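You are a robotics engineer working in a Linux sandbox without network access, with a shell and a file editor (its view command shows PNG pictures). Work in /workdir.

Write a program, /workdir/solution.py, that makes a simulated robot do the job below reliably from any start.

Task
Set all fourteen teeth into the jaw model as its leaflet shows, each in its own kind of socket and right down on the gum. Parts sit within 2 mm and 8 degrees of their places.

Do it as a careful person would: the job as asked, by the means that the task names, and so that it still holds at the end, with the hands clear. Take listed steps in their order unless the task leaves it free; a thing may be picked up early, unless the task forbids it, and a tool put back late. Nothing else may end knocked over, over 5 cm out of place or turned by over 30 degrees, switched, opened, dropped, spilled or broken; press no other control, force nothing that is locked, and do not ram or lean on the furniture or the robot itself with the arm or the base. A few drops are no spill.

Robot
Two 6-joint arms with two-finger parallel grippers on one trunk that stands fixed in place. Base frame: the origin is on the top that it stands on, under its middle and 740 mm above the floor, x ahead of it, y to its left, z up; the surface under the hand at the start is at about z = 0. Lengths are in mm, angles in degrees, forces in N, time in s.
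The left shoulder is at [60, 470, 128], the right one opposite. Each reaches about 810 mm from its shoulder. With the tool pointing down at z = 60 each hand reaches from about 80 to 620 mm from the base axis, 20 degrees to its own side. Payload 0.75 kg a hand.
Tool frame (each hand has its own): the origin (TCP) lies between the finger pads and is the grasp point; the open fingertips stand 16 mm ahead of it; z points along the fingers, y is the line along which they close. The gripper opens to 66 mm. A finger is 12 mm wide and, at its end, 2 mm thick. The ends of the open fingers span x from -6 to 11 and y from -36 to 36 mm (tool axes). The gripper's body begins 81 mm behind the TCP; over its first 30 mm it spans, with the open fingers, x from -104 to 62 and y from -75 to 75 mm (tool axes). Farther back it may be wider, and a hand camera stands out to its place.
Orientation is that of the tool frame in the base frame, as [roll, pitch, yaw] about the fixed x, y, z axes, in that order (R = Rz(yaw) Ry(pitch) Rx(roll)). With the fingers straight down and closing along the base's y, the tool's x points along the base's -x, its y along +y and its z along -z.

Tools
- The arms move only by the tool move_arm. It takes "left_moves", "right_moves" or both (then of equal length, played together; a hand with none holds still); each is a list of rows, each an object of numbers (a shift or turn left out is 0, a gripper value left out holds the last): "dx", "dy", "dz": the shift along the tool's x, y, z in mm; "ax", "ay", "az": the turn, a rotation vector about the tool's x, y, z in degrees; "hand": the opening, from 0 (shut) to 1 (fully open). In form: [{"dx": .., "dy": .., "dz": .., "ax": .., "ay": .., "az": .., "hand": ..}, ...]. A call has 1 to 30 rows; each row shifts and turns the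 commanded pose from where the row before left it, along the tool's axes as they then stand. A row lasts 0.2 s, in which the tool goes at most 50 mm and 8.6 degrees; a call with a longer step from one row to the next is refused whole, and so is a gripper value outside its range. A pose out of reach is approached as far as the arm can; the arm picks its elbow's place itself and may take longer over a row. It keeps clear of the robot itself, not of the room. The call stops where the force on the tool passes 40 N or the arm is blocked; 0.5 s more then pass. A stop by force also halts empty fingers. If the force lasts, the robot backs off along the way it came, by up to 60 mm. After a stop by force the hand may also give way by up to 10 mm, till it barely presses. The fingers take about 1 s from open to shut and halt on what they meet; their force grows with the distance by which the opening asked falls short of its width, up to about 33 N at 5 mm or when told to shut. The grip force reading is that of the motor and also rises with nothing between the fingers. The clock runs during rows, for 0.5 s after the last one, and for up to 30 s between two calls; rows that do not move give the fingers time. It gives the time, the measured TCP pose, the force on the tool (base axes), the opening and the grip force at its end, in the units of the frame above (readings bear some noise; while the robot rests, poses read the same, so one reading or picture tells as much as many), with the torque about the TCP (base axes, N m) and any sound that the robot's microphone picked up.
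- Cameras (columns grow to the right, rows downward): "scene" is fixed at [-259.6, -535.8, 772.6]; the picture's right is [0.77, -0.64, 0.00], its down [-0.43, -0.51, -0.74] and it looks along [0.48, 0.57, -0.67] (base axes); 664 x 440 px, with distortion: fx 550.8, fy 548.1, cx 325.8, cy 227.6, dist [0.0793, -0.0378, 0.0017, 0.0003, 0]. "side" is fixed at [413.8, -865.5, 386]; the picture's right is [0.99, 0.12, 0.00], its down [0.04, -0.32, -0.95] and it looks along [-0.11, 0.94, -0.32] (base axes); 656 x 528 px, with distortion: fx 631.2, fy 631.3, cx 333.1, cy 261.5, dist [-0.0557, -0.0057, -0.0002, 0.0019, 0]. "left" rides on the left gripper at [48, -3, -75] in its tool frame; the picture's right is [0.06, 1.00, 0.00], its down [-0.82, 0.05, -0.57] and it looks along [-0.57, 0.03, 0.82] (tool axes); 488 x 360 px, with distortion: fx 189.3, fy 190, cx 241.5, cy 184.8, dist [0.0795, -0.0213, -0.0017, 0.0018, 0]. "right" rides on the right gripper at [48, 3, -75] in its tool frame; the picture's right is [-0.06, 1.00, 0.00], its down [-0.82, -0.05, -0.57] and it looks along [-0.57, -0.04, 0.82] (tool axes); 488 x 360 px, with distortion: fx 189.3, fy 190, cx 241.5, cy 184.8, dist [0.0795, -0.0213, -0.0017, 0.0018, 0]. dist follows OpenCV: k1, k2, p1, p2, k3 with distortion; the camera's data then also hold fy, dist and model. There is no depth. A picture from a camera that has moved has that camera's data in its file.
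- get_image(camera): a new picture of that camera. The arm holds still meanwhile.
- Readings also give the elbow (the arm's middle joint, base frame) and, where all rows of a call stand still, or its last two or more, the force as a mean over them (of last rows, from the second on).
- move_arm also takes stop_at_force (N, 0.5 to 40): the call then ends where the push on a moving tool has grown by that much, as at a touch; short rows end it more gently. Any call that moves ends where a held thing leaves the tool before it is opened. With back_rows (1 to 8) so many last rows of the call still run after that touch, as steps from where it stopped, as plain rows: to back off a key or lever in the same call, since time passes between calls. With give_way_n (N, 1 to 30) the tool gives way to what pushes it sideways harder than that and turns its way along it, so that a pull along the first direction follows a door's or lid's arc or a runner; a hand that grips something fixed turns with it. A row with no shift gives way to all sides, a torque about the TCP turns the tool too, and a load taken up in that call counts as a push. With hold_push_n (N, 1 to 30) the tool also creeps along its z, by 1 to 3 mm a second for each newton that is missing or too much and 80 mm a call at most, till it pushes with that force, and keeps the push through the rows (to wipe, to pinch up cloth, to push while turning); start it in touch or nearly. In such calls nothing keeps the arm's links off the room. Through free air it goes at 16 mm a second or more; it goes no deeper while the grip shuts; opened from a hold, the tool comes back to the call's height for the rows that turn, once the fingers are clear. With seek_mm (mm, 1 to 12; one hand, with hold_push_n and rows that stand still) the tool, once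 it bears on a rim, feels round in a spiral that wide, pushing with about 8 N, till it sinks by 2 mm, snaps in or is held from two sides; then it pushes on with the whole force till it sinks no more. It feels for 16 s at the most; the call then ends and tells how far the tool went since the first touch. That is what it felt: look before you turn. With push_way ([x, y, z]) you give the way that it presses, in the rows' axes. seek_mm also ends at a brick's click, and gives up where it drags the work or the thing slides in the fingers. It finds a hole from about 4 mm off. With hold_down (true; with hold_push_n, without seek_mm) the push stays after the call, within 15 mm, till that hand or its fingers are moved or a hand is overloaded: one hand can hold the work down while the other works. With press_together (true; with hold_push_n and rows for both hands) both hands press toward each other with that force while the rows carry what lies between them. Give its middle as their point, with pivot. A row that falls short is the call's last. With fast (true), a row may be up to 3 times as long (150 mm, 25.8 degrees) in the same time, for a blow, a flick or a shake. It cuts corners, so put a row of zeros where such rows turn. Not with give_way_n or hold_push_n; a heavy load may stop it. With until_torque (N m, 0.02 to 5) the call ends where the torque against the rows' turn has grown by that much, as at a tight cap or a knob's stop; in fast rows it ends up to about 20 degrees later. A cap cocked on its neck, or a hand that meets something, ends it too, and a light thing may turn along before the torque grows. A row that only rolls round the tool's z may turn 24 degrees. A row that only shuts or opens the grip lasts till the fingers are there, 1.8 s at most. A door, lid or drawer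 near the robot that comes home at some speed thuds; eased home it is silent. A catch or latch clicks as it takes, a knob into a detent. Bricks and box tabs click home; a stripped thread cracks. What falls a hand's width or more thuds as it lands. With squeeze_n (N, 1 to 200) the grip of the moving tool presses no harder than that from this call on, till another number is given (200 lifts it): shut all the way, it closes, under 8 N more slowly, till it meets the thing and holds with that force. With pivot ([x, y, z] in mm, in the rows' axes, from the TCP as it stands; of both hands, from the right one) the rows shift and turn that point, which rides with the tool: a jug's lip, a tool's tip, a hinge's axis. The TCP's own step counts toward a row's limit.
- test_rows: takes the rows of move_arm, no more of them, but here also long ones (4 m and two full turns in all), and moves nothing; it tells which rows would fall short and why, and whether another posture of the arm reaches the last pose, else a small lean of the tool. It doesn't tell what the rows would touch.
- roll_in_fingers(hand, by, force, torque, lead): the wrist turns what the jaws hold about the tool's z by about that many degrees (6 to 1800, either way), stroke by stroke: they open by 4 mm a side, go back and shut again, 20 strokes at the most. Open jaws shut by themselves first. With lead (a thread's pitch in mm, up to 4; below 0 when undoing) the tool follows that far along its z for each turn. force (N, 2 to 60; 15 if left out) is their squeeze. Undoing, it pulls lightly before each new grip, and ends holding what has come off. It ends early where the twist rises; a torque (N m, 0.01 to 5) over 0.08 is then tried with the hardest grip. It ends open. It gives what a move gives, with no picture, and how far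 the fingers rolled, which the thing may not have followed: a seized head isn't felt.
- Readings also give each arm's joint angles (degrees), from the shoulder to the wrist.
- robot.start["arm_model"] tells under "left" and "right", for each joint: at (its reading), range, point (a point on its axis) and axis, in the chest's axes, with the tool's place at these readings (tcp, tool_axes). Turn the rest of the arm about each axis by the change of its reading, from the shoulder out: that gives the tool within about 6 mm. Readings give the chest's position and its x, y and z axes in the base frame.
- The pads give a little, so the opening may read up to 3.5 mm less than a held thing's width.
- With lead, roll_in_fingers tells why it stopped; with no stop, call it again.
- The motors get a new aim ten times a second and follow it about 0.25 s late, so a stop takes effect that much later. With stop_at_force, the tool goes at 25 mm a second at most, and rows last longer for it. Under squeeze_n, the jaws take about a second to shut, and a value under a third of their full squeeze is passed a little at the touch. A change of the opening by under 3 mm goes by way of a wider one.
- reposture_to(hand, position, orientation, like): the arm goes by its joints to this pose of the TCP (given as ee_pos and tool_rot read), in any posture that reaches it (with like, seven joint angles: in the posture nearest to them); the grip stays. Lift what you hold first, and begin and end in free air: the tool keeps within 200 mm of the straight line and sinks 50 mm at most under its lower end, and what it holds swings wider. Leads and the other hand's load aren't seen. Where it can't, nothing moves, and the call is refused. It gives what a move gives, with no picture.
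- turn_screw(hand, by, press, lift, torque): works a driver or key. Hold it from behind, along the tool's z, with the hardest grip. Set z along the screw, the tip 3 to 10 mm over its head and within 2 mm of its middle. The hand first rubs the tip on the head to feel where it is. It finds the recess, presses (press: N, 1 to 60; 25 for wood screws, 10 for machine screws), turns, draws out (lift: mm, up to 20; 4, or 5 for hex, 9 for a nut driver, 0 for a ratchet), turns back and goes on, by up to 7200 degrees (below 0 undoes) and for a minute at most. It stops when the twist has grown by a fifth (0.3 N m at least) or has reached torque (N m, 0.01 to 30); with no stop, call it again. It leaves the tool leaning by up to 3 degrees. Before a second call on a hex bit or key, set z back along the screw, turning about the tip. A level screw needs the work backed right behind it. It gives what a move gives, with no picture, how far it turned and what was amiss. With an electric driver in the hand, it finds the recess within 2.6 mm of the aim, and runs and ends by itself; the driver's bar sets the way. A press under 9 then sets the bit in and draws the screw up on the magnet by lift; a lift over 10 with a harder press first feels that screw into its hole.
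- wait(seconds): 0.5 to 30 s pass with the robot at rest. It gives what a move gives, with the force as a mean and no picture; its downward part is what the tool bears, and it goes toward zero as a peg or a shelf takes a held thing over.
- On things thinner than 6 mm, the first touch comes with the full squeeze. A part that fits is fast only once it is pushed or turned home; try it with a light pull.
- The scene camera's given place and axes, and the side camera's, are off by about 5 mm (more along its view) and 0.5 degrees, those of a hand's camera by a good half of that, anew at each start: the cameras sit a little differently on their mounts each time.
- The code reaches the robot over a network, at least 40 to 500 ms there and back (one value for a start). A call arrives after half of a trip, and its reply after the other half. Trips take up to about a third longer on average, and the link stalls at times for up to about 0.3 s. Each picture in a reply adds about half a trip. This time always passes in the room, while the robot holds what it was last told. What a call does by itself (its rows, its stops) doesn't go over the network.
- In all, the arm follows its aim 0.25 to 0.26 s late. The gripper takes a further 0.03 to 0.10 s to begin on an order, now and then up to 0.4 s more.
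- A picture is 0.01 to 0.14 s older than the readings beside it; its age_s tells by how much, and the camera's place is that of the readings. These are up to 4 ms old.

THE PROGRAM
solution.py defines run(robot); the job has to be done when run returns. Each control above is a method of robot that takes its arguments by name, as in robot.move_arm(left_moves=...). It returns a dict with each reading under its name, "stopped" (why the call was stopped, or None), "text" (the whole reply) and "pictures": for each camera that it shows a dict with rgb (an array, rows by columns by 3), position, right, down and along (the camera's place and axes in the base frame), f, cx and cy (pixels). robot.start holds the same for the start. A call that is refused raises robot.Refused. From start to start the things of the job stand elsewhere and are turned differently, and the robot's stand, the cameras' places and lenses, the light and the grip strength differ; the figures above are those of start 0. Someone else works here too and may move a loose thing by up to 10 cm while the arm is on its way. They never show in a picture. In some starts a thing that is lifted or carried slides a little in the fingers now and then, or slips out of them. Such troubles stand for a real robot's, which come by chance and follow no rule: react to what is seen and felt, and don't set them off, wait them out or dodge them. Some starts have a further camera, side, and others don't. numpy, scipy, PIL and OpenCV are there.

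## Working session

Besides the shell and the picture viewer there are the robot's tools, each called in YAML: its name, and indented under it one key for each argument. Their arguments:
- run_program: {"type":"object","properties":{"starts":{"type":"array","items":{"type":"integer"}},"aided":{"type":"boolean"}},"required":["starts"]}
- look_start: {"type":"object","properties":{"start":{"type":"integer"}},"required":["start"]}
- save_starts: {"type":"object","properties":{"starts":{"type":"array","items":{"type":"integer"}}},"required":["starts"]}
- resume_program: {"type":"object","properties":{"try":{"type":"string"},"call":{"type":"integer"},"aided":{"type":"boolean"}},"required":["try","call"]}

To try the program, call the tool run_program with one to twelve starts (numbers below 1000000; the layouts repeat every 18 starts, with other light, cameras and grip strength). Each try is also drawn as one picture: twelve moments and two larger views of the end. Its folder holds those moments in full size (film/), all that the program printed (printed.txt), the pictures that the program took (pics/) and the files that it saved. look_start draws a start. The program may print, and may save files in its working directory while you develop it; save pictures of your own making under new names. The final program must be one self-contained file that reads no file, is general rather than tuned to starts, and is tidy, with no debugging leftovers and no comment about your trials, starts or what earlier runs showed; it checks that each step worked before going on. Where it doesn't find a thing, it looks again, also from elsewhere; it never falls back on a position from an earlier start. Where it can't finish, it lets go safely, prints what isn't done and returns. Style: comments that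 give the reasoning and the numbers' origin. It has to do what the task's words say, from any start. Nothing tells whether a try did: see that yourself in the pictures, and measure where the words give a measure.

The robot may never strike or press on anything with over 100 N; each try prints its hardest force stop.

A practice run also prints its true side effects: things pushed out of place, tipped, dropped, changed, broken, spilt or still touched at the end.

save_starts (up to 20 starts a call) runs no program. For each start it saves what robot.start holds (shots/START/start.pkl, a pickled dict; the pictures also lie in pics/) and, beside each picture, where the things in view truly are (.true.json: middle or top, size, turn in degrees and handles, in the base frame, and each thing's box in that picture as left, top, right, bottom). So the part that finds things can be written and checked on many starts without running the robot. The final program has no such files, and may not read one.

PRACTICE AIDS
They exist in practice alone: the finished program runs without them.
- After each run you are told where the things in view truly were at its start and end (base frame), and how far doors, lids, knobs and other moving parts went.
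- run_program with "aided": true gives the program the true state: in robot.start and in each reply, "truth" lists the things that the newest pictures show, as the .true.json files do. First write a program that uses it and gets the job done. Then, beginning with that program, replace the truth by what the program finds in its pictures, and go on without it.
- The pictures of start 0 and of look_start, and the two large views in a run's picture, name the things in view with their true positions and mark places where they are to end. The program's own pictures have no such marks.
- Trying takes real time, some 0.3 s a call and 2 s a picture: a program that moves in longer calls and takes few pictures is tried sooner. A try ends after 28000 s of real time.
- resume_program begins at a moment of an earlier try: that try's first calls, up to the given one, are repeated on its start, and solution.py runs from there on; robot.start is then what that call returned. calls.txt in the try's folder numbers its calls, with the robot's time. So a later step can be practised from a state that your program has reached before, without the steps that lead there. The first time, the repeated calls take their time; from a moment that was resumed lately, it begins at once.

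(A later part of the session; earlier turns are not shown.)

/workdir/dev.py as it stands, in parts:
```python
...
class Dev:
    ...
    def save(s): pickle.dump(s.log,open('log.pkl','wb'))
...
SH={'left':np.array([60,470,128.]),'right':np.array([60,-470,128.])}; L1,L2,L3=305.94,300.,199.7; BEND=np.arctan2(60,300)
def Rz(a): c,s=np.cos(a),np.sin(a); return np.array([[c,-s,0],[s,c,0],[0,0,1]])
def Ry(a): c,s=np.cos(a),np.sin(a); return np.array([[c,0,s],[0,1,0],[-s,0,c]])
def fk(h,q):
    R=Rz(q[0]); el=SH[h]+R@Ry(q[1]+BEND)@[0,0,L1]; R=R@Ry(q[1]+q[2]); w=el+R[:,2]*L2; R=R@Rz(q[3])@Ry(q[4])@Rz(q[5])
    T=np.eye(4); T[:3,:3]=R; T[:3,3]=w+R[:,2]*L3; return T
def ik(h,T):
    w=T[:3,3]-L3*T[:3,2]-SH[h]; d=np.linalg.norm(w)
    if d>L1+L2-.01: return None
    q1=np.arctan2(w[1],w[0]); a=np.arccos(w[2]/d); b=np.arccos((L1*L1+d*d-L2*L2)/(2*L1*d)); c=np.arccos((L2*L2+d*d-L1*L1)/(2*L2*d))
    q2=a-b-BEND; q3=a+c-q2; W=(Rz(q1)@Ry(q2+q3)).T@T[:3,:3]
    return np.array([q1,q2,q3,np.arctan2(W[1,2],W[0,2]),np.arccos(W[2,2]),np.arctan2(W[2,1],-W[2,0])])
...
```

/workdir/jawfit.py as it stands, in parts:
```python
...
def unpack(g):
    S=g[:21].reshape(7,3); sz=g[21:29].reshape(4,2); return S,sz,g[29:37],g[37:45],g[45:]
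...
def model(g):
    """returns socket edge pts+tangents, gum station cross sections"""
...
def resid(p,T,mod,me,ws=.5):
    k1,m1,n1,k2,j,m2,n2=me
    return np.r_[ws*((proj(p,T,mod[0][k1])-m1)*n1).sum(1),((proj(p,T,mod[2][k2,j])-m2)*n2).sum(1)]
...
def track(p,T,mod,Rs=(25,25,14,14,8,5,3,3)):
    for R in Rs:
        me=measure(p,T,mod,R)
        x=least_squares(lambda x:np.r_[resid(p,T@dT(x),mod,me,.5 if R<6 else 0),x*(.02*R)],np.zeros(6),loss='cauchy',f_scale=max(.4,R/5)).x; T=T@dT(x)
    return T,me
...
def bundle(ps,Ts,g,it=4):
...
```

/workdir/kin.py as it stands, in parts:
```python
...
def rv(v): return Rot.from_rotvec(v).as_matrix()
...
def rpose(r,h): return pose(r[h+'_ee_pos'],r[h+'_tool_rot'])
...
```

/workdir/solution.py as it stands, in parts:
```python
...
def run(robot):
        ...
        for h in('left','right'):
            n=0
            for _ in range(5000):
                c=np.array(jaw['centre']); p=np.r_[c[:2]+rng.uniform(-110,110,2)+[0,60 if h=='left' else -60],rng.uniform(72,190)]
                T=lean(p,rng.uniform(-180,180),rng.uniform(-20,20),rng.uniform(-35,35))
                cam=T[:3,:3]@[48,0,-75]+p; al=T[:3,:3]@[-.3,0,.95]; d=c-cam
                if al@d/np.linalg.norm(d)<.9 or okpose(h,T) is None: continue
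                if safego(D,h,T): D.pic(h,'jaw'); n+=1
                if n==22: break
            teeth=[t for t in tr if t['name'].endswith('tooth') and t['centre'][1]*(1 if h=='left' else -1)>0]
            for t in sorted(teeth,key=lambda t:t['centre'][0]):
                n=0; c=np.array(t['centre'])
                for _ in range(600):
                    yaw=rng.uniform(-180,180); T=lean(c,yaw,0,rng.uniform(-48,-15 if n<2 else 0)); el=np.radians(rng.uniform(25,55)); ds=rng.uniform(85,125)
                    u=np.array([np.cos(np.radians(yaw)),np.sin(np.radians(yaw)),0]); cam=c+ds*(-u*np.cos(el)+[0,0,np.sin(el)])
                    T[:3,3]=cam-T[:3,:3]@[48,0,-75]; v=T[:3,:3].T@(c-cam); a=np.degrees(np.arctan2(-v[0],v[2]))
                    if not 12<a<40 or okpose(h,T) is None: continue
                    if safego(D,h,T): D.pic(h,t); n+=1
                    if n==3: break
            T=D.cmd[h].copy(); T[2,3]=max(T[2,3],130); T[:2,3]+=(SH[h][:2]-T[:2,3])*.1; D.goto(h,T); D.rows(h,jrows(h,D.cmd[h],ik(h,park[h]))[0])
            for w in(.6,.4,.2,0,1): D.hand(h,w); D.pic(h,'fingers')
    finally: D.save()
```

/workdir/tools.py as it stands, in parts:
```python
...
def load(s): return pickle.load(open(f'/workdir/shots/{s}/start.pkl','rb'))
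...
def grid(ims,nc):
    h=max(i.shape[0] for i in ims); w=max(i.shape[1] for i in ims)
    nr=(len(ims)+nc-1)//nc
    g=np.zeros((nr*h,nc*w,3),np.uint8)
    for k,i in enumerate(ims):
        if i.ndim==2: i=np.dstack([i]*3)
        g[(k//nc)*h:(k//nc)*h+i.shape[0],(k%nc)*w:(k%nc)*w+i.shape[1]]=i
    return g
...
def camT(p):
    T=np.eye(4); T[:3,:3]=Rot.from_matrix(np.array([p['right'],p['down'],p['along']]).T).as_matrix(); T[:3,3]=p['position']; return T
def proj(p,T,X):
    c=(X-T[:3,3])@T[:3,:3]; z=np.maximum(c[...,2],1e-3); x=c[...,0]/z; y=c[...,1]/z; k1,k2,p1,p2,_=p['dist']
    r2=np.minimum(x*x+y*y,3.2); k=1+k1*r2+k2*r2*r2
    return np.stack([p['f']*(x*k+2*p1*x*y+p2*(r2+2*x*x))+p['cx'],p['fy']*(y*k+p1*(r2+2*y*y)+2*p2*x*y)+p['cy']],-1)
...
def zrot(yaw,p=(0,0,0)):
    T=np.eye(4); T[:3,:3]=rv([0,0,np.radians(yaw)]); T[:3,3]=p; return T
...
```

```bash
cd /workdir; ls; cat > cal1.py <<'E'
from jawfit import *
import dev
g=np.load('g.npy'); mod=model(g)
def coarse(p,T,mod):
    """shift/turn search of the gum top on a rectified pinkness map"""
    im=p['rgb'].astype(np.float32); pk=np.clip(((im[...,0]-im[...,1])/(im[...,0]+im[...,1]+20)-.05)/.08,0,1)
    X=mod[2][:222]; ins=np.vstack([X[:111,0]*f+X[111:,0]*(1-f) for f in(.05,.95)]); N=mod[3][:222,:3]; out=X[:,4]+N*9
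    best=None
    for yaw in(-6,-3,0,3,6):
      for dx in range(-30,31,3):
        for dy in range(-30,31,3):
            T2=zrot(yaw,(dx,dy,0))@T
            def val(P):
                uv=proj(p,T2,P).astype(np.float32); return cv2.remap(pk,uv[None,:,0],uv[None,:,1],cv2.INTER_LINEAR).mean()
            s=val(ins)-.7*val(out)
            if best is None or s>best[0]: best=(s,T2)
    return best[1]
out={}
for s in(2,3,17):
    L=pickle.load(open(f'runs/006_start{s}/log.pkl','rb')); j=[t for t in L[0]['r']['truth'] if t['name'].startswith('jaw')][0]
    Jw=zrot(j['yaw'],(*j['centre'][:2],0)); V=[]
    for e in L:
        if e['kind']=='pic' and e['tag']=='jaw':
            p=e['p']; T,me=track(p,coarse(p,np.linalg.inv(Jw)@camT(p),mod),mod,(14,14,10,8,5,3,3,3)); r=resid(p,T,mod,me)
            V.append(dict(p=p,T=T,h=e['c'],r=e['r'],n=(np.abs(r)<.6).sum(),frac=(np.abs(r)<.6).mean(),cmd=e['cmd'][e['c']]))
    print(s,[(v['n'].item(),round(v['frac'].item(),2)) for v in V]); out[s]=(L[0]['r'],Jw,V)
good=[v for s in out for v in out[s][2] if v['frac']>.8 and v['n']>150]
g,Ts,_=bundle([v['p'] for v in good],[v['T'] for v in good],g,4)
for v,T in zip(good,Ts): v['T']=T; v['good']=True
for a in unpack(g): print(a)
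np.save('g2.npy',g); pickle.dump(out,open('cal.pkl','wb'))
E
time python3 cal1.py
```

```text
__pycache__
dev.py
g.npy
jawfit.py
kin.py
pics
runs
shots
solution.py
start0
tools.py
v
2 [(382, 1.0), (249, 0.94), (340, 0.95), (161, 0.87), (291, 0.96), (293, 0.95), (288, 0.98), (264, 0.98), (315, 0.96), (221, 0.99), (245, 0.96), (308, 0.98), (358, 0.95), (161, 0.99), (227, 0.89), (163, 0.93), (255, 0.99), (367, 1.0), (271, 0.99), (214, 0.98), (226, 0.97), (326, 0.98), (323, 0.97), (325, 0.99), (236, 0.98), (278, 0.97), (224, 0.96), (224, 0.94), (278, 0.99), (380, 0.99), (252, 0.98), (147, 1.0), (333, 0.97), (389, 0.99), (317, 0.96), (195, 0.99), (314, 1.0), (378, 0.96), (265, 0.96), (291, 1.0), (315, 1.0), (288, 1.0), (293, 0.99), (273, 0.98)]
3 [(256, 0.95), (278, 0.98), (308, 0.94), (99, 0.58), (269, 0.97), (192, 0.98), (185, 0.99), (199, 0.98), (134, 1.0), (248, 0.99), (191, 0.98), (315, 0.97), (227, 0.99), (297, 0.97), (335, 0.96), (241, 0.96), (188, 0.96), (318, 0.95), (257, 0.99), (102, 0.98), (269, 0.97), (183, 0.93), (314, 0.99), (194, 0.99), (177, 0.97), (299, 0.95), (215, 0.96), (321, 0.99), (293, 1.0), (288, 0.98), (259, 0.96), (354, 0.98), (346, 0.98), (311, 0.98), (338, 0.99), (325, 0.98), (185, 0.98), (206, 0.96), (271, 0.98), (256, 0.95), (313, 1.0), (337, 0.97), (253, 0.97), (233, 0.93)]
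17 [(270, 0.99), (349, 0.99), (247, 1.0), (399, 1.0), (137, 0.97), (102, 0.99), (177, 0.99), (218, 0.97), (208, 0.98), (249, 0.95), (303, 0.98), (326, 0.96), (270, 0.99), (341, 1.0), (306, 0.97), (276, 0.98), (237, 0.98), (290, 1.0), (202, 0.95), (348, 0.99), (337, 0.99), (246, 0.96), (257, 1.0), (275, 0.97), (262, 0.95), (267, 0.97), (304, 0.97), (295, 1.0), (257, 0.94), (238, 0.96), (236, 0.99), (149, 0.97), (170, 0.97), (214, 1.0), (222, 0.95), (213, 1.0), (102, 0.94), (144, 0.98), (209, 1.0), (266, 0.98), (164, 1.0), (229, 0.92), (156, 0.97), (280, 0.98)]
rms 0.18276707753270394
rms 0.16362760901261883
rms 0.1612763959150639
rms 0.1598873038554391
[[  8.57 -63.    10.71]
 [ 24.67 -56.98  29.69]
 [ 39.46 -45.41  45.44]
 [ 52.16 -29.06  58.11]
 [ 61.7  -10.18  67.99]
 [ 69.39  14.64  77.54]
 [ 73.5   45.24  92.3 ]]
[[ 7.15 11.09]
 [10.11 13.65]
 [11.09 15.99]
 [20.84 15.01]]
[13.55 14.25 15.03 16.23 17.45 18.56 18.57 18.  ]
[13.32 13.99 14.83 15.96 17.21 18.27 18.24 19.28]
[19.97 16.9   1.79  1.98]
real	0m33.728s
user	0m35.625s
sys	0m0.442s
```

```bash
cd /workdir; cat > cal2.py <<'E'
from tools import *
import dev
from dev import Rz,Ry,SH,L1,L2,L3,BEND
from scipy.optimize import least_squares
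np.set_printoptions(precision=2,suppress=True,linewidth=220)
out=pickle.load(open('cal.pkl','rb'))
def axes(h,q):
    R=Rz(q[0]); el=SH[h]+R@Ry(q[1]+BEND)@[0,0,L1]; R3=R@Ry(q[1]+q[2]); w=el+R3[:,2]*L2; R4=R3@Rz(q[3]); R5=R4@Ry(q[4]); R6=R5@Rz(q[5])
    A=np.array([[0,0,1],R[:,1],R[:,1],R3[:,2],R4[:,1],R5[:,2]]); P=np.array([SH[h],SH[h],el,w,w,w])
    M=[(.8,(SH[h]+el)/2,1),(.9,el+(w-el)*.55,3),(1.0,w+R6@[-8,0,75],5)]
    tau=np.array([sum(np.cross(c-P[i],[0,0,-9.81*m])@A[i] for m,c,k in M if k>=i)/1000 for i in range(6)])
    return A,P,tau
def twist(A,P,c): return np.vstack([np.cross(A,c-P).T*np.pi/180,A.T])
for name,use in (('off',''),('off+sag','s'),('off+sag+sign','sg'),('off+sag+dir','sd'),('off+sag+base','sb'),('all','sgb'),('sag+lin','sl')):
  print('==',name)
  for s,(st,Jw,V) in out.items():
    for h in SH:
        mount=np.linalg.inv(rpose(st,h))@camT(st['pictures'][h]); X=[];Y=[]
        for v in V:
            if v['h']!=h or not v.get('good'): continue
            C=camT(v['p']); q=dev.ik(h,C@np.linalg.inv(mount)); W=Jw@v['T']; c=C[:3,3]
            A,P,tau=axes(h,q); Jm=twist(A,P,c); qc=dev.ik(h,v['cmd'])
            cols=[Jm[:,1:5],twist(np.array([[0,0,1.]]),Jw[None,:3,3],c),np.eye(6)[:,:2],np.vstack([C[:3,:3],np.zeros((3,3))]),np.vstack([np.zeros((3,3)),C[:3,:3]])]
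            if 's' in use: cols.append((Jm*tau)[:,1:5])
            if 'g' in use: cols.append((Jm*np.tanh(tau/.05))[:,3:5])
            if 'd' in use: cols.append(Jm*np.tanh((qc-q)/.002))
            if 'l' in use: cols.append(Jm*(q-[0,0,1.5,0,1.5,0]))
            if 'b' in use: cols+=[twist(np.eye(3)[:2],np.array([SH[h]]*2),c),np.eye(6)[:,2:3]]
            X.append(np.hstack(cols)); Y.append(np.r_[W[:3,3]-c,np.degrees(Rot.from_matrix(W[:3,:3]@C[:3,:3].T).as_rotvec())])
        X=np.array(X);Y=np.array(Y); w=np.array([1,1,1,3,3,3.]); Xw=(X*w[:,None]).reshape(-1,X.shape[2]); Yw=(Y*w).ravel()
        x=np.linalg.solve(Xw.T@Xw+1e-3*np.eye(X.shape[2]),Xw.T@Yw); r=Y-X@x
        print(s,h[0],'res',r.std(0),'off',x[:4],'jaw',x[4:7],'cam',x[7:13],'x',x[13:]) if name in('off','off+sag','all') else print(s,h[0],r.std(0),x[17:])
E
python3 cal2.py
```

```text
== off
2 l res [1.21 1.45 1.4  0.18 0.13 0.12] off [ 0.1   0.22  1.02 -0.48] jaw [-0.07 -3.62 -3.99] cam [-1.67 -0.62 -0.33 -0.05 -0.76  1.2 ] x []
2 r res [1.23 1.41 1.25 0.11 0.14 0.09] off [-0.01  0.61 -0.86 -1.09] jaw [ 0.04 -4.17  3.97] cam [-2.68 -2.15  5.16 -0.1   2.   -2.41] x []
3 l res [1.54 2.12 1.18 0.43 0.18 0.12] off [-0.05  0.18  4.27 -0.85] jaw [ -1.44 -13.3   -7.26] cam [-0.68 -4.63  8.14 -0.12  1.44 -2.2 ] x []
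3 r res [1.51 1.4  1.22 0.19 0.15 0.16] off [-0.02 -0.02 -1.15 -1.36] jaw [  0.62 -10.2    3.69] cam [-1.27  1.29  6.78 -0.18 -1.11  0.88] x []
17 l res [1.29 1.2  1.14 0.16 0.16 0.11] off [-0.66  0.68 -2.88  2.09] jaw [ 1.59 15.84  1.98] cam [-1.05 -0.25  8.22  0.23  0.53 -0.  ] x []
17 r res [1.2  1.24 1.16 0.23 0.17 0.1 ] off [-0.04  0.06 -0.18 -1.02] jaw [ 0.38 -6.19  2.39] cam [ 1.28 -0.26  3.    0.08 -2.21  2.9 ] x []
== off+sag
2 l res [1.1  1.21 1.21 0.22 0.15 0.13] off [ 1.11 -4.72  1.06 -0.3 ] jaw [-0.01 -4.65 -2.46] cam [-1.47 -0.45 -1.03 -0.02 -0.81  1.21] x [-0.07  1.01 -0.41 -0.79]
2 r res [1.18 1.3  0.93 0.15 0.16 0.09] off [ 0.74 -5.8  -0.83 -1.02] jaw [ 0.03 -4.46  3.31] cam [-2.66 -1.91  4.83 -0.09  2.02 -2.43] x [-0.07  1.42 -0.07 -0.78]
3 l res [1.46 2.03 0.96 0.45 0.19 0.13] off [ 0.67 -3.33  4.3  -0.87] jaw [ -1.39 -13.84  -6.72] cam [-0.47 -4.1   7.78 -0.1   1.43 -2.15] x [-0.06  0.77 -0.28 -0.05]
3 r res [1.46 1.21 1.05 0.24 0.17 0.15] off [ 0.83 -3.52 -1.18 -1.33] jaw [  0.64 -10.63   3.08] cam [-1.38  1.43  6.59 -0.19 -1.13  0.9 ] x [-0.08  0.75  0.02  0.09]
17 l res [1.31 1.17 0.92 0.18 0.14 0.11] off [-0.67 -3.05 -2.87  2.12] jaw [ 1.59 15.73  2.18] cam [-1.02 -0.17  8.29  0.22  0.54 -0.  ] x [ 0.01  0.84 -0.15 -0.27]
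17 r res [1.13 1.18 1.05 0.25 0.18 0.09] off [ 0.61 -1.75 -0.18 -0.99] jaw [ 0.35 -6.41  1.63] cam [ 1.21 -0.06  2.58  0.07 -2.19  2.87] x [-0.06  0.38 -0.08 -0.42]
== off+sag+sign
2 l [1.11 1.21 1.21 0.22 0.15 0.12] [-0.07 -0.02]
2 r [1.2  1.26 0.93 0.15 0.17 0.1 ] [-0.03 -0.21]
3 l [1.45 2.01 0.96 0.46 0.19 0.14] [0.02 0.13]
3 r [1.45 1.2  1.04 0.25 0.16 0.15] [-0.2   0.04]
17 l [1.28 1.18 0.9  0.17 0.16 0.1 ] [-0.14  0.19]
17 r [1.15 1.13 1.04 0.26 0.17 0.1 ] [-0.03  0.23]
== off+sag+dir
2 l [1.12 1.25 1.05 0.24 0.14 0.13] [ 0.01  0.07  0.05  4.04  0.01 -0.05]
2 r [1.07 1.24 0.84 0.18 0.16 0.11] [-0.06  0.02 -0.13 -0.21 -0.24  0.11]
3 l [1.43 1.94 0.92 0.45 0.21 0.13] [-0.04  0.09  0.04 -0.11 -0.14 -0.07]
3 r [1.36 1.19 1.06 0.22 0.21 0.15] [-0.03  0.    0.01 -0.21 -0.08 -0.04]
17 l [1.27 1.13 0.9  0.2  0.16 0.11] [-0.01 -0.03  0.01 -0.28 -0.15  0.  ]
17 r [1.14 1.07 1.   0.27 0.17 0.1 ] [-0.01  0.02 -0.15 -5.31 -0.06 -0.01]
== off+sag+base
2 l [1.09 1.12 1.12 0.22 0.17 0.13] [ 0.91  0.14 -1.4 ]
2 r [1.11 1.15 0.87 0.16 0.2  0.1 ] [-1.19  0.33 -3.7 ]
3 l [1.26 1.73 0.95 0.42 0.28 0.12] [ 2.56  1.5  -5.97]
3 r [1.15 1.1  1.17 0.23 0.19 0.08] [-1.51  1.   -7.44]
17 l [1.17 1.14 0.97 0.17 0.18 0.09] [ 1.09  0.7  -1.93]
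17 r [1.16 1.03 0.8  0.25 0.18 0.12] [ 0.76 -0.85  2.93]
== all
2 l res [1.1  1.1  1.11 0.22 0.17 0.13] off [ 0.46 -4.31  0.72 -0.21] jaw [-0.09 -3.97 -1.58] cam [-1.6   0.35 -2.05 -0.02 -0.79  1.19] x [-0.09  0.88 -0.66 -1.34 -0.05  0.1   0.95  0.14 -1.32]
2 r res [1.12 1.12 0.87 0.15 0.21 0.11] off [-0.39 -6.49 -0.68 -0.71] jaw [ 0.12 -4.28  2.84] cam [-2.48 -0.66  2.41 -0.12  1.97 -2.36] x [-0.07  1.5  -1.2  -0.2   0.   -0.17 -1.21  0.36 -3.78]
3 l res [1.23 1.7  0.96 0.44 0.28 0.12] off [-1.7  -3.52  4.37 -0.31] jaw [ -1.31 -14.76  -5.41] cam [-0.3  -1.72  3.51 -0.03  1.42 -2.13] x [-0.09  0.61 -3.23 -1.56  0.12  0.11  2.59  1.51 -5.9 ]
3 r res [1.14 1.08 1.18 0.23 0.17 0.09] off [-1.21 -4.25 -1.38 -0.72] jaw [  0.69 -11.04   3.86] cam [-1.41  3.54  3.04 -0.2  -1.18  0.97] x [-0.07  0.8  -0.33 -0.2  -0.25 -0.02 -1.61  1.05 -7.45]
17 l res [1.12 1.14 0.93 0.16 0.2  0.1 ] off [-1.62 -3.54 -2.68  2.28] jaw [ 1.52 14.46  3.44] cam [-1.06  0.77  6.35  0.3   0.55 -0.11] x [-0.01  0.83 -0.34 -1.49 -0.21  0.21  1.29  0.78 -1.72]
17 r res [1.18 1.02 0.78 0.25 0.18 0.12] off [ 1.64 -1.87  0.11 -1.31] jaw [ 0.45 -5.36  1.98] cam [ 1.29 -0.87  4.19  0.02 -2.21  2.95] x [-0.07  0.5   1.29 -0.71 -0.05  0.11  0.81 -0.85  2.97]
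== sag+lin
2 l [0.6  0.72 0.77 0.19 0.15 0.15] [-0.69  1.2  -1.49 -1.33 -1.23  0.02]
2 r [0.81 0.56 0.77 0.15 0.15 0.14] [-1.3  -0.56 -1.32  0.67 -0.86 -0.06]
3 l [0.58 1.31 0.98 0.42 0.16 0.19] [-1.86  1.41 -1.2   0.81 -0.9  -0.01]
3 r [0.63 0.7  0.6  0.22 0.17 0.17] [-1.59  1.08 -1.21  0.16 -0.65 -0.04]
17 l [0.62 0.76 0.47 0.2  0.16 0.12] [-1.64 -1.36 -1.35  0.62 -0.58 -0.05]
17 r [0.74 0.68 0.82 0.25 0.19 0.13] [-0.69  1.38 -1.3   0.18 -1.38  0.05]
```

```bash
cd /workdir; python3 - <<'E'
import re
s=open('cal2.py').read()
s=s.replace("cols=[Jm[:,1:5]","sc=np.r_[(c-Jw[:3,3]-[0,0,37])*-.01,0,0,0][:,None]; cols=[Jm[:,1:5]").replace("            if 's' in use: cols.append((Jm*tau)[:,1:5])","            cols.append(sc)\n            if 's' in use: cols.append((Jm*tau)[:,1:5])")
s=s.replace("x[17:]","x[18:]").replace("('off+sag+dir','sd'),","").replace("('all','sgb'),","('links','sk'),")
s=s.replace("            if 'b' in use","            if 'k' in use: cols+=[np.r_[(P[2]-P[1])/L1,0,0,0][:,None],np.r_[A[3],0,0,0][:,None],twist(np.cross(A[1],P[2]-P[1])[None]/L1,P[2:3],c),twist((P[2]-P[1])[None]/L1,P[2:3],c),twist(np.cross(A[3],A[4])[None],P[4:5],c),twist(np.cross(A[5],A[4])[None],P[4:5],c)]\n            if 'b' in use")
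open('cal2.py','w').write(s)
E
python3 cal2.py
```

```text
== off
2 l res [0.47 0.58 0.97 0.18 0.14 0.12] off [ 0.24 -0.11  1.01 -0.34] jaw [-0.08 -3.93 -2.16] cam [-1.61  0.3  -5.05 -0.04 -0.74  1.19] x [2.81]
2 r res [0.66 0.34 0.82 0.12 0.14 0.07] off [ 0.04  0.45 -0.85 -1.  ] jaw [ 0.06 -4.97  2.49] cam [-2.89 -1.27 -0.21 -0.09  1.99 -2.4 ] x [2.88]
3 l res [0.62 1.3  1.08 0.43 0.17 0.11] off [ 0.27 -0.34  4.27 -0.67] jaw [ -1.38 -14.17  -5.46] cam [-0.42 -2.62  2.31 -0.12  1.42 -2.18] x [3.25]
3 r res [0.48 0.61 0.62 0.18 0.15 0.12] off [ 0.01 -0.27 -1.21 -1.2 ] jaw [  0.69 -10.79   2.87] cam [-1.19  1.88  2.11 -0.17 -1.13  0.95] x [3.04]
17 l res [0.54 0.62 0.53 0.17 0.15 0.07] off [-0.08 -0.19 -2.86  2.38] jaw [ 1.49 14.41  5.19] cam [-0.21  1.12  2.07  0.22  0.57 -0.11] x [3.25]
17 r res [0.55 0.7  0.84 0.22 0.17 0.1 ] off [ 0.18 -0.21 -0.17 -0.99] jaw [ 0.27 -5.84  0.27] cam [ 1.43  1.32 -2.4   0.07 -2.14  2.81] x [3.]
== off+sag
2 l res [0.38 0.58 0.9  0.19 0.14 0.12] off [ 0.59 -2.19  1.04 -0.3 ] jaw [-0.06 -4.33 -1.7 ] cam [-1.55  0.33 -5.03 -0.03 -0.76  1.19] x [ 2.61 -0.02  0.44 -0.32 -0.28]
2 r res [0.61 0.42 0.73 0.12 0.15 0.07] off [ 0.22 -2.03 -0.84 -0.98] jaw [ 0.05 -4.97  2.45] cam [-2.88 -1.26  0.02 -0.09  2.   -2.41] x [ 2.71 -0.02  0.56  0.03 -0.3 ]
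3 l res [0.59 1.3  1.06 0.43 0.16 0.1 ] off [ 0.74 -0.87  4.28 -0.65] jaw [ -1.37 -14.47  -5.09] cam [-0.36 -2.46  2.24 -0.1   1.41 -2.17] x [ 3.2  -0.04  0.09 -0.13 -0.09]
3 r res [0.47 0.61 0.59 0.18 0.15 0.11] off [ 0.17 -0.46 -1.2  -1.18] jaw [  0.68 -10.81   2.81] cam [-1.22  1.87  2.19 -0.17 -1.13  0.94] x [ 2.99 -0.02  0.04  0.14 -0.09]
17 l res [0.54 0.62 0.52 0.17 0.15 0.07] off [ 0.17 -0.54 -2.87  2.4 ] jaw [ 1.52 14.31  5.49] cam [-0.15  1.2   1.92  0.22  0.55 -0.08] x [ 3.25 -0.02  0.06 -0.07 -0.17]
17 r res [0.5  0.71 0.82 0.22 0.17 0.1 ] off [ 0.45 -0.6  -0.16 -0.97] jaw [ 0.26 -5.99 -0.08] cam [ 1.39  1.31 -2.33  0.06 -2.14  2.79] x [ 2.91 -0.02  0.07 -0.12  0.04]
== off+sag+sign
2 l [0.37 0.59 0.9  0.18 0.13 0.11] [-0.12 -0.13]
2 r [0.61 0.38 0.72 0.12 0.15 0.08] [-0.01 -0.16]
3 l [0.57 1.34 1.07 0.41 0.16 0.1 ] [-0.21 -0.07]
3 r [0.49 0.6  0.58 0.19 0.15 0.11] [-0.05  0.09]
17 l [0.54 0.62 0.51 0.17 0.15 0.07] [0.01 0.03]
17 r [0.51 0.69 0.81 0.23 0.17 0.1 ] [-0.1   0.16]
== off+sag+base
2 l [0.31 0.57 0.53 0.18 0.13 0.11] [-0.85 -1.11  1.62]
2 r [0.52 0.34 0.47 0.09 0.14 0.08] [ 0.32 -0.61 -0.1 ]
3 l [0.63 1.21 0.7  0.43 0.19 0.1 ] [ 1.55  0.67 -3.14]
3 r [0.5  0.57 0.42 0.17 0.15 0.07] [ 0.38  0.09 -3.14]
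17 l [0.51 0.61 0.48 0.17 0.14 0.06] [-0.18  0.13  0.93]
17 r [0.55 0.62 0.53 0.22 0.17 0.12] [ 0.69 -0.72  1.63]
== links
2 l [0.33 0.56 0.86 0.18 0.16 0.11] [ 3.26  0.79 -0.2   0.38  0.21  0.02]
2 r [0.6  0.42 0.74 0.11 0.15 0.07] [-1.8   0.2   0.04 -0.19  0.02  0.02]
3 l [0.53 1.25 1.03 0.43 0.16 0.1 ] [ 2.29  1.62 -0.12 -0.34  0.12  0.37]
3 r [0.45 0.59 0.6  0.17 0.15 0.08] [ 9.7   9.15  0.02  0.03 -0.01  0.1 ]
17 l [0.42 0.58 0.5  0.17 0.14 0.06] [-2.52 -2.19 -0.13 -0.29 -0.02  0.1 ]
17 r [0.5  0.7  0.81 0.21 0.17 0.1 ] [-3.54 -1.63  0.16 -0.11 -0.22  0.2 ]
== sag+lin
2 l [0.39 0.55 0.83 0.17 0.13 0.12] [ 0.6   0.86 -0.29 -1.25 -0.66  0.04]
2 r [0.58 0.41 0.71 0.11 0.15 0.09] [ 0.36 -0.79  0.12  0.12 -0.3   0.01]
3 l [0.48 1.27 0.96 0.42 0.16 0.13] [-0.64  1.78  0.16  0.4  -0.25 -0.01]
3 r [0.48 0.59 0.56 0.18 0.15 0.11] [ 0.13  1.19  0.16  0.06 -0.05 -0.01]
17 l [0.5  0.62 0.45 0.17 0.15 0.07] [-0.35 -1.55 -0.04  0.22  0.08 -0.02]
17 r [0.51 0.72 0.69 0.2  0.17 0.1 ] [ 0.73  1.23  0.46 -0.66 -0.2   0.07]
```

```bash
cd /workdir; cat > cal3.py <<'E'
from tools import *
import dev
from jawfit import dT
from scipy.optimize import least_squares
np.set_printoptions(precision=2,suppress=True,linewidth=220)
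out=pickle.load(open('cal.pkl','rb')); SC=1.03
def corr(h,x,mount,C):
    q=dev.ik(h,C@np.linalg.inv(mount)); D=np.eye(4); D[:3,:3]=rv(np.radians(x[9:12])); D[:3,3]=x[6:9]
    return dev.fk(h,q+np.radians(x[:6]))@mount@D
SIG=np.array([.5,.5,.5,3,3,3,3,3,3,.35,.35,.35]); TV=[]
for s,(st,Jw,V) in out.items():
    M={h:np.linalg.inv(rpose(st,h))@camT(st['pictures'][h]) for h in dev.SH}; V=[v for v in V if v.get('good')]
    def f(x):
        r=[x[:12]/SIG,x[12:24]/SIG,x[24:]/.3]; W=Jw@zrot(x[26],(x[24],x[25],0))
        for v in V:
            T=v['T'].copy(); T[:3,3]=(T[:3,3]-[0,0,37])*SC+[0,0,37]
            A=corr(v['h'],x[:12] if v['h']=='left' else x[12:24],M[v['h']],camT(v['p'])); B=W@zrot(0,(0,YO,0))@T
            r.append(np.r_[(A[:3,3]-B[:3,3])/.7,np.degrees(Rot.from_matrix(A[:3,:3]@B[:3,:3].T).as_rotvec())/.2])
        return np.concatenate(r)
    YO=0; r=least_squares(lambda x:f(x)*np.r_[np.ones(24),.03,.03,1,np.ones(6*len(V))],np.zeros(27)); x=r.x
    print(s,x[:12],x[12:24],x[24:],r.fun[27:].reshape(-1,6).std(0)*[.7,.7,.7,.2,.2,.2],sep='\n   ')
    L=pickle.load(open(f'runs/006_start{s}/log.pkl','rb'))
    for e in L:
        if e['kind']=='pic' and isinstance(e['tag'],dict):
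            h=e['c']; TV.append(dict(s=s,h=h,p=e['p'],t=e['tag'],T=corr(h,x[:12] if h=='left' else x[12:24],M[h],camT(e['p']))))
pickle.dump(TV,open('tv.pkl','wb'))
ims=[]
for v in sorted(TV,key=lambda v:v['t']['name']):
    uv=proj(v['p'],v['T'],np.array(v['t']['centre'])); ims.append(cv2.getRectSubPix(v['p']['rgb'],(110,120),tuple(map(float,uv))))
print(len(ims)); save('a',cv2.resize(grid(ims,14),None,fx=1.25,fy=1.25,interpolation=cv2.INTER_CUBIC))
E
python3 cal3.py
```

```text
2
   [-0.2   0.45 -0.44  1.06 -0.26  1.13 -2.91  0.26 -5.21 -0.03  0.03  0.08]
   [ 0.33  0.28  0.05 -0.88 -0.89 -2.87 -0.32 -1.68  0.01 -0.13  0.22  0.11]
   [-0.18  3.33  0.08]
   [0.54 0.56 0.99 0.18 0.15 0.12]
3
   [-1.28  0.25 -0.24  4.3  -0.62 -2.6   1.74 -3.03  2.89 -0.12 -0.04 -0.1 ]
   [ 0.83  0.03 -0.31 -1.23 -1.17  1.41 -2.37  1.86  2.46 -0.17 -0.33 -0.18]
   [-0.58  4.1   0.13]
   [0.57 1.04 0.86 0.32 0.16 0.11]
17
   [ 1.91 -0.12 -0.09 -2.84  2.36 -0.41 -0.13  0.89  2.7   0.21  0.34  0.23]
   [ 0.63  0.16 -0.17 -0.22 -0.99  3.49 -1.45  1.36 -2.35  0.07 -0.15 -0.03]
   [-1.65  0.83  0.35]
   [0.55 0.7  0.73 0.2  0.16 0.08]
7
```

View /workdir/v/a.png

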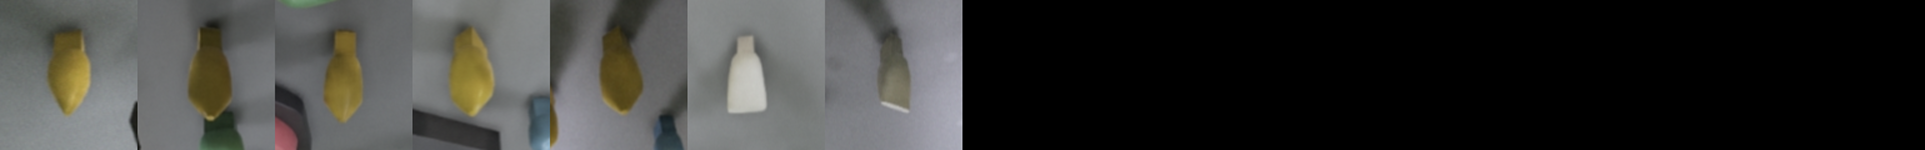

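```bash
cd /workdir; python3 - <<'E'
s=open('solution.py').read()
s=s.replace("if n==22","if n==8").replace("rng.uniform(-48,-15 if n<2 else 0)); el=np.radians(rng.uniform(25,55)); ds=rng.uniform(85,125)","rng.uniform(-50,-20 if n<2 else 10)); el=np.radians(rng.uniform(25,50 if n<2 else 70)); ds=rng.uniform(85,110+_*.04)")
s=s.replace("not 12<a<40","not -2<a<45").replace("range(600)","range(2000)").replace("if n==3: break","if n==4: break").replace("for w in(.6,.4,.2,0,1)","for w in()")
open('solution.py','w').write(s)
E
```

```text
(no output)
```

run_program:
  starts: [10,5,12,1]
  aided: true

```text
start 10: the program ran to its end; ended at 301 s after 163 calls; force stops 0; side effects: none; picture: runs/007_start10/film.png
truly, at the start (base frame, mm): jaw model base middle [305.0, 17.0, 19.0], turned -96.0 degrees; incisor tooth middle [460.0, -40.0, 7.0], turned 99.0 degrees; incisor tooth middle [166.0, -247.0, 23.0], turned -73.0 degrees; canine tooth middle [268.0, -285.0, 25.0], turned -8.0 degrees; premolar tooth middle [282.0, 339.0, 21.0], turned -34.0 degrees; premolar tooth middle [442.0, 345.0, 21.0], turned 71.0 degrees; molar tooth middle [452.0, 218.0, 21.0], turned 113.0 degrees; molar tooth middle [336.0, 341.0, 21.0], turned 44.0 degrees; incisor tooth middle [164.0, 107.0, 23.0], turned -124.0 degrees; incisor tooth middle [447.0, 268.0, 23.0], turned 74.0 degrees; canine tooth middle [123.0, -22.0, 25.0], turned 47.0 degrees; premolar tooth middle [102.0, -200.0, 21.0], turned 44.0 degrees; premolar tooth middle [467.0, 148.0, 21.0], turned 41.0 degrees; molar tooth middle [451.0, -94.0, 13.0], turned -159.0 degrees; molar tooth middle [463.0, 41.0, 21.0], turned 12.0 degrees; tooth rack middle [310.0, 210.0, 11.0], turned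 -90.0 degrees
truly, at the end (base frame, mm): jaw model base middle [305.0, 17.0, 19.0], turned -96.0 degrees; incisor tooth middle [460.0, -40.0, 7.0], turned 99.0 degrees; incisor tooth middle [166.0, -247.0, 23.0], turned -73.0 degrees; canine tooth middle [268.0, -285.0, 25.0], turned -8.0 degrees; premolar tooth middle [282.0, 339.0, 21.0], turned -34.0 degrees; premolar tooth middle [442.0, 345.0, 21.0], turned 71.0 degrees; molar tooth middle [452.0, 218.0, 21.0], turned 113.0 degrees; molar tooth middle [336.0, 341.0, 21.0], turned 44.0 degrees; incisor tooth middle [164.0, 107.0, 23.0], turned -124.0 degrees; incisor tooth middle [447.0, 268.0, 23.0], turned 74.0 degrees; canine tooth middle [123.0, -22.0, 25.0], turned 47.0 degrees; premolar tooth middle [102.0, -200.0, 21.0], turned 44.0 degrees; premolar tooth middle [467.0, 148.0, 21.0], turned 41.0 degrees; molar tooth middle [451.0, -94.0, 13.0], turned -159.0 degrees; molar tooth middle [463.0, 41.0, 21.0], turned 12.0 degrees; cooling fan middle [245.0, -405.0, 30.0], turned 0.0 degrees

start 5: the program ran to its end; ended at 295 s after 162 calls; force stops 0; side effects: none; picture: runs/007_start5/film.png
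truly, at the start (base frame, mm): jaw model base middle [303.0, 10.0, 19.0], turned -90.0 degrees; incisor tooth middle [345.0, -332.0, 23.0], turned 115.0 degrees; incisor tooth middle [119.0, -66.0, 23.0], turned 24.0 degrees; canine tooth middle [146.0, 57.0, 25.0], turned 121.0 degrees; premolar tooth middle [138.0, 153.0, 21.0], turned 107.0 degrees; premolar tooth middle [471.0, 172.0, 21.0], turned 129.0 degrees; molar tooth middle [455.0, 245.0, 21.0], turned -70.0 degrees; molar tooth middle [454.0, -40.0, 21.0], turned 157.0 degrees; incisor tooth middle [444.0, -104.0, 23.0], turned 80.0 degrees; incisor tooth middle [367.0, 377.0, 23.0], turned 75.0 degrees; canine tooth middle [182.0, -97.0, 25.0], turned -151.0 degrees; premolar tooth middle [326.0, -291.0, 21.0], turned 162.0 degrees; premolar tooth middle [449.0, 40.0, 21.0], turned -178.0 degrees; molar tooth middle [413.0, -283.0, 21.0], turned 66.0 degrees; molar tooth middle [447.0, 110.0, 21.0], turned 119.0 degrees; driver module middle [355.0, -405.0, 21.0], turned 0.0 degrees
truly, at the end (base frame, mm): jaw model base middle [303.0, 10.0, 19.0], turned -90.0 degrees; incisor tooth middle [345.0, -332.0, 23.0], turned 115.0 degrees; incisor tooth middle [119.0, -66.0, 23.0], turned 24.0 degrees; canine tooth middle [146.0, 57.0, 25.0], turned 121.0 degrees; premolar tooth middle [138.0, 153.0, 21.0], turned 107.0 degrees; premolar tooth middle [471.0, 172.0, 21.0], turned 129.0 degrees; molar tooth middle [455.0, 245.0, 21.0], turned -70.0 degrees; molar tooth middle [454.0, -40.0, 21.0], turned 157.0 degrees; incisor tooth middle [444.0, -104.0, 23.0], turned 80.0 degrees; incisor tooth middle [367.0, 377.0, 23.0], turned 75.0 degrees; canine tooth middle [182.0, -97.0, 25.0], turned -151.0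 degrees; premolar tooth middle [326.0, -291.0, 21.0], turned 162.0 degrees; premolar tooth middle [449.0, 40.0, 21.0], turned -178.0 degrees; molar tooth middle [413.0, -283.0, 21.0], turned 66.0 degrees; molar tooth middle [447.0, 110.0, 21.0], turned 119.0 degrees; cooling fan middle [245.0, -405.0, 30.0], turned 0.0 degrees

start 12: the program ran to its end; ended at 344 s after 162 calls; force stops 0; side effects: none; picture: runs/007_start12/film.png
truly, at the start (base frame, mm): jaw model base middle [266.0, 31.0, 19.0], turned -89.0 degrees; incisor tooth middle [441.0, -253.0, 23.0], turned -57.0 degrees; incisor tooth middle [230.0, -112.0, 8.0], turned 31.0 degrees; canine tooth middle [444.0, 188.0, 25.0], turned -63.0 degrees; premolar tooth middle [416.0, 367.0, 21.0], turned -138.0 degrees; premolar tooth middle [94.0, 18.0, 21.0], turned -64.0 degrees; molar tooth middle [281.0, 368.0, 21.0], turned 85.0 degrees; molar tooth middle [455.0, 267.0, 21.0], turned 79.0 degrees; incisor tooth middle [279.0, 176.0, 23.0], turned -101.0 degrees; incisor tooth middle [93.0, 279.0, 23.0], turned 134.0 degrees; canine tooth middle [139.0, -109.0, 25.0], turned -98.0 degrees; premolar tooth middle [200.0, -280.0, 21.0], turned -14.0 degrees; premolar tooth middle [225.0, 182.0, 21.0], turned -179.0 degrees; molar tooth middle [449.0, 19.0, 21.0], turned 124.0 degrees; molar tooth middle [29.0, 137.0, 21.0], turned -79.0 degrees; lens holder middle [428.0, -480.0, 5.0], turned -89.0 degrees
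truly, at the end (base frame, mm): jaw model base middle [266.0, 31.0, 19.0], turned -89.0 degrees; incisor tooth middle [441.0, -253.0, 23.0], turned -57.0 degrees; incisor tooth middle [230.0, -112.0, 8.0], turned 31.0 degrees; canine tooth middle [444.0, 188.0, 25.0], turned -63.0 degrees; premolar tooth middle [416.0, 367.0, 21.0], turned -138.0 degrees; premolar tooth middle [94.0, 18.0, 21.0], turned -64.0 degrees; molar tooth middle [281.0, 368.0, 21.0], turned 85.0 degrees; molar tooth middle [455.0, 267.0, 21.0], turned 79.0 degrees; incisor tooth middle [279.0, 176.0, 23.0], turned -101.0 degrees; incisor tooth middle [93.0, 279.0, 23.0], turned 134.0 degrees; canine tooth middle [139.0, -109.0, 25.0], turned -98.0 degrees; premolar tooth middle [200.0, -280.0, 21.0], turned -14.0 degrees; premolar tooth middle [225.0, 182.0, 21.0], turned -179.0 degrees; molar tooth middle [449.0, 19.0, 21.0], turned 124.0 degrees; molar tooth middle [29.0, 137.0, 21.0], turned -79.0 degrees; lamp bar middle [225.0, -485.0, 5.0], turned -88.0 degrees
SHORT ight_tool_rot: [179.9, 0.2, 180.0]
right_force: [0.1, -0.5, 0.1]
right_torque: [-0.03, 0.01, 0.0]
right_width: 66.0
right_gripper_force: 0.2
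right_joint angles: [-3.8, -36.2, 0.0, 127.5, 0.1, 88.6, -3.9]
right_elbow: [-68.8, -461.1, 405.0]
left joints allow a turn about the tool's z of: [0.0, -130.0]
chest position: [-0.1, 0.1, 128.1]
chest axes: [[1.0, 0.0, 0.0], [0.0, 1.0, 0.0], [0.0, 0.0, 1.0]]

start 1: the program ran to its end; ended at 330 s after 161 calls; force stops 0; side effects: none; picture: runs/007_start1/film.png
truly, at the start (base frame, mm): jaw model base middle [298.0, 34.0, 19.0], turned -91.0 degrees; incisor tooth middle [176.0, -162.0, 23.0], turned 24.0 degrees; incisor tooth middle [123.0, -13.0, 23.0], turned -75.0 degrees; canine tooth middle [444.0, -38.0, 25.0], turned -20.0 degrees; premolar tooth middle [430.0, 21.0, 21.0], turned 148.0 degrees; premolar tooth middle [162.0, 87.0, 21.0], turned -146.0 degrees; molar tooth middle [431.0, 84.0, 21.0], turned 111.0 degrees; molar tooth middle [454.0, 169.0, 21.0], turned 126.0 degrees; incisor tooth middle [473.0, -169.0, 23.0], turned -31.0 degrees; incisor tooth middle [182.0, 264.0, 7.0], turned 165.0 degrees; canine tooth middle [443.0, -87.0, 25.0], turned 94.0 degrees; premolar tooth middle [142.0, -57.0, 21.0], turned 50.0 degrees; premolar tooth middle [455.0, 267.0, 21.0], turned 35.0 degrees; molar tooth middle [381.0, -310.0, 21.0], turned -121.0 degrees; molar tooth middle [117.0, 291.0, 21.0], turned -177.0 degrees; tooth rack middle [310.0, -190.0, 11.0], turned -90.0 degrees
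truly, at the end (base frame, mm): jaw model base middle [298.0, 34.0, 19.0], turned -91.0 degrees; incisor tooth middle [176.0, -162.0, 23.0], turned 24.0 degrees; incisor tooth middle [123.0, -13.0, 23.0], turned -75.0 degrees; canine tooth middle [444.0, -38.0, 25.0], turned -20.0 degrees; premolar tooth middle [430.0, 21.0, 21.0], turned 148.0 degrees; premolar tooth middle [162.0, 87.0, 21.0], turned -146.0 degrees; molar tooth middle [431.0, 84.0, 21.0], turned 111.0 degrees; molar tooth middle [454.0, 169.0, 21.0], turned 126.0 degrees; incisor tooth middle [473.0, -169.0, 23.0], turned -31.0 degrees; incisor tooth middle [182.0, 264.0, 7.0], turned 165.0 degrees; canine tooth middle [443.0, -87.0, 25.0], turned 94.0 degrees; premolar tooth middle [142.0, -57.0, 21.0], turned 50.0 degrees; premolar tooth middle [455.0, 267.0, 21.0], turned 35.0 degrees; molar tooth middle [381.0, -310.0, 21.0], turned -121.0 degrees; molar tooth middle [117.0, 291.0, 21.0], turned -177.0 degrees; cooling fan middle [245.0, -405.0, 30.0], turned 0.0 degrees
```

```bash
cd /workdir; ls runs; cat runs/007*/printed.txt | cut -c1-300 | head -20
sed -e 's/for s in(2,3,17)/for s in(10,5,12,1)/; s/006_start/007_start/; s/g.npy/g2.npy/; s/^g,Ts,_=bundle.*/Ts=[v["T"] for v in good]/; s/^np.save.*pickle.dump/pickle.dump/; s/cal.pkl/calb.pkl/; /^for a in unpack/d' cal1.py > cal1b.py; python3 cal1b.py | cut -c1-250
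sed -i 's/cal.pkl/calb.pkl/; s/006_start/007_start/; s/SIG=np.array(\[.5/SIG=np.array([1.2/; s/grid(ims,14),None,fx=1.25,fy=1.25/grid(ims,18),None,fx=1,fy=1/' cal3.py; python3 cal3.py
```

```text
002_start10
003_start0
004_start4
005_start4
006_start17
006_start2
006_start3
007_start1
007_start10
007_start12
007_start5
SHORT ight_tool_rot: [179.9, 0.2, 180.0]
right_force: [0.1, -0.5, 0.1]
right_torque: [-0.03, 0.01, 0.0]
right_width: 66.0
right_gripper_force: 0.2
right_joint angles: [-3.8, -36.2, 0.0, 127.5, 0.1, 88.6, -3.9]
right_elbow: [-68.8, -461.1, 405.0]
left joints allow a turn about the tool's z of: [0.0, -130.0]
chest position: [-0.1, 0.1, 128.1]
chest axes: [[1.0, 0.0, 0.0], [0.0, 1.0, 0.0], [0.0, 0.0, 1.0]]
10 [(336, 0.97), (237, 0.94), (296, 0.99), (317, 0.98), (240, 0.98), (339, 0.97), (312, 0.97), (339, 0.97), (254, 0.96), (197, 0.89), (197, 0.99), (323, 0.95), (290, 0.97), (250, 0.99), (331, 0.98), (265, 0.96)]
5 [(216, 1.0), (319, 1.0), (334, 0.96), (328, 0.98), (228, 0.99), (230, 0.96), (348, 0.99), (303, 0.95), (266, 0.97), (374, 0.97), (254, 0.98), (219, 1.0), (219, 0.97), (269, 0.96), (362, 0.99), (240, 0.99)]
12 [(250, 0.99), (345, 0.97), (299, 0.99), (252, 0.97), (236, 0.99), (267, 0.97), (264, 0.99), (186, 0.99), (283, 0.99), (373, 0.96), (260, 0.99), (364, 0.96), (145, 0.63), (271, 0.99), (252, 0.94), (226, 0.98)]
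1 [(331, 0.99), (263, 0.94), (348, 0.97), (383, 0.97), (268, 0.98), (283, 0.98), (367, 1.0), (280, 0.98), (293, 1.0), (358, 0.99), (191, 0.95), (396, 0.98), (270, 0.99), (215, 0.9), (198, 0.97), (378, 0.99)]
10
   [ 0.26 -0.21 -0.06 -0.56  1.13  1.93  0.28 -0.72 -1.34  0.11 -0.01  0.02]
   [ 0.02  0.26 -0.41  0.36  1.68 -1.14  0.79 -0.21  4.27 -0.36 -0.06 -0.07]
   [ 0.06 -2.68  0.51]
   [0.46 0.6  0.47 0.22 0.1  0.11]
5
   [-0.44 -0.32  0.12 -0.44 -1.33 -2.72 -1.8   1.05 -2.06  0.01 -0.09 -0.08]
   [-1.09 -0.41  0.28  1.48  1.22 -0.55 -1.19 -3.92 -1.97  0.09  0.08  0.07]
   [ 3.13  2.16 -0.52]
   [0.62 0.75 0.44 0.22 0.18 0.16]
12
   [-0.87  0.44 -0.7   2.44 -0.27  4.03 -0.9  -1.96  4.58 -0.15  0.06  0.12]
   [ 0.63  0.8  -0.96 -1.39  0.23 -0.79  1.88  0.9  -2.55  0.31  0.4   0.24]
   [-1.74  3.29 -0.4 ]
   [0.76 0.9  0.84 0.3  0.22 0.18]
1
   [ 0.17  0.11  0.23 -0.37  0.05 -0.46 -1.43  1.07  0.71  0.08 -0.04 -0.02]
   [ 0.41 -0.04  0.34 -1.88  0.24 -2.8  -1.19  1.11 -3.22 -0.01  0.22  0.12]
   [ 2.79 -0.23 -0.44]
   [0.84 0.58 0.83 0.16 0.17 0.14]
224
```

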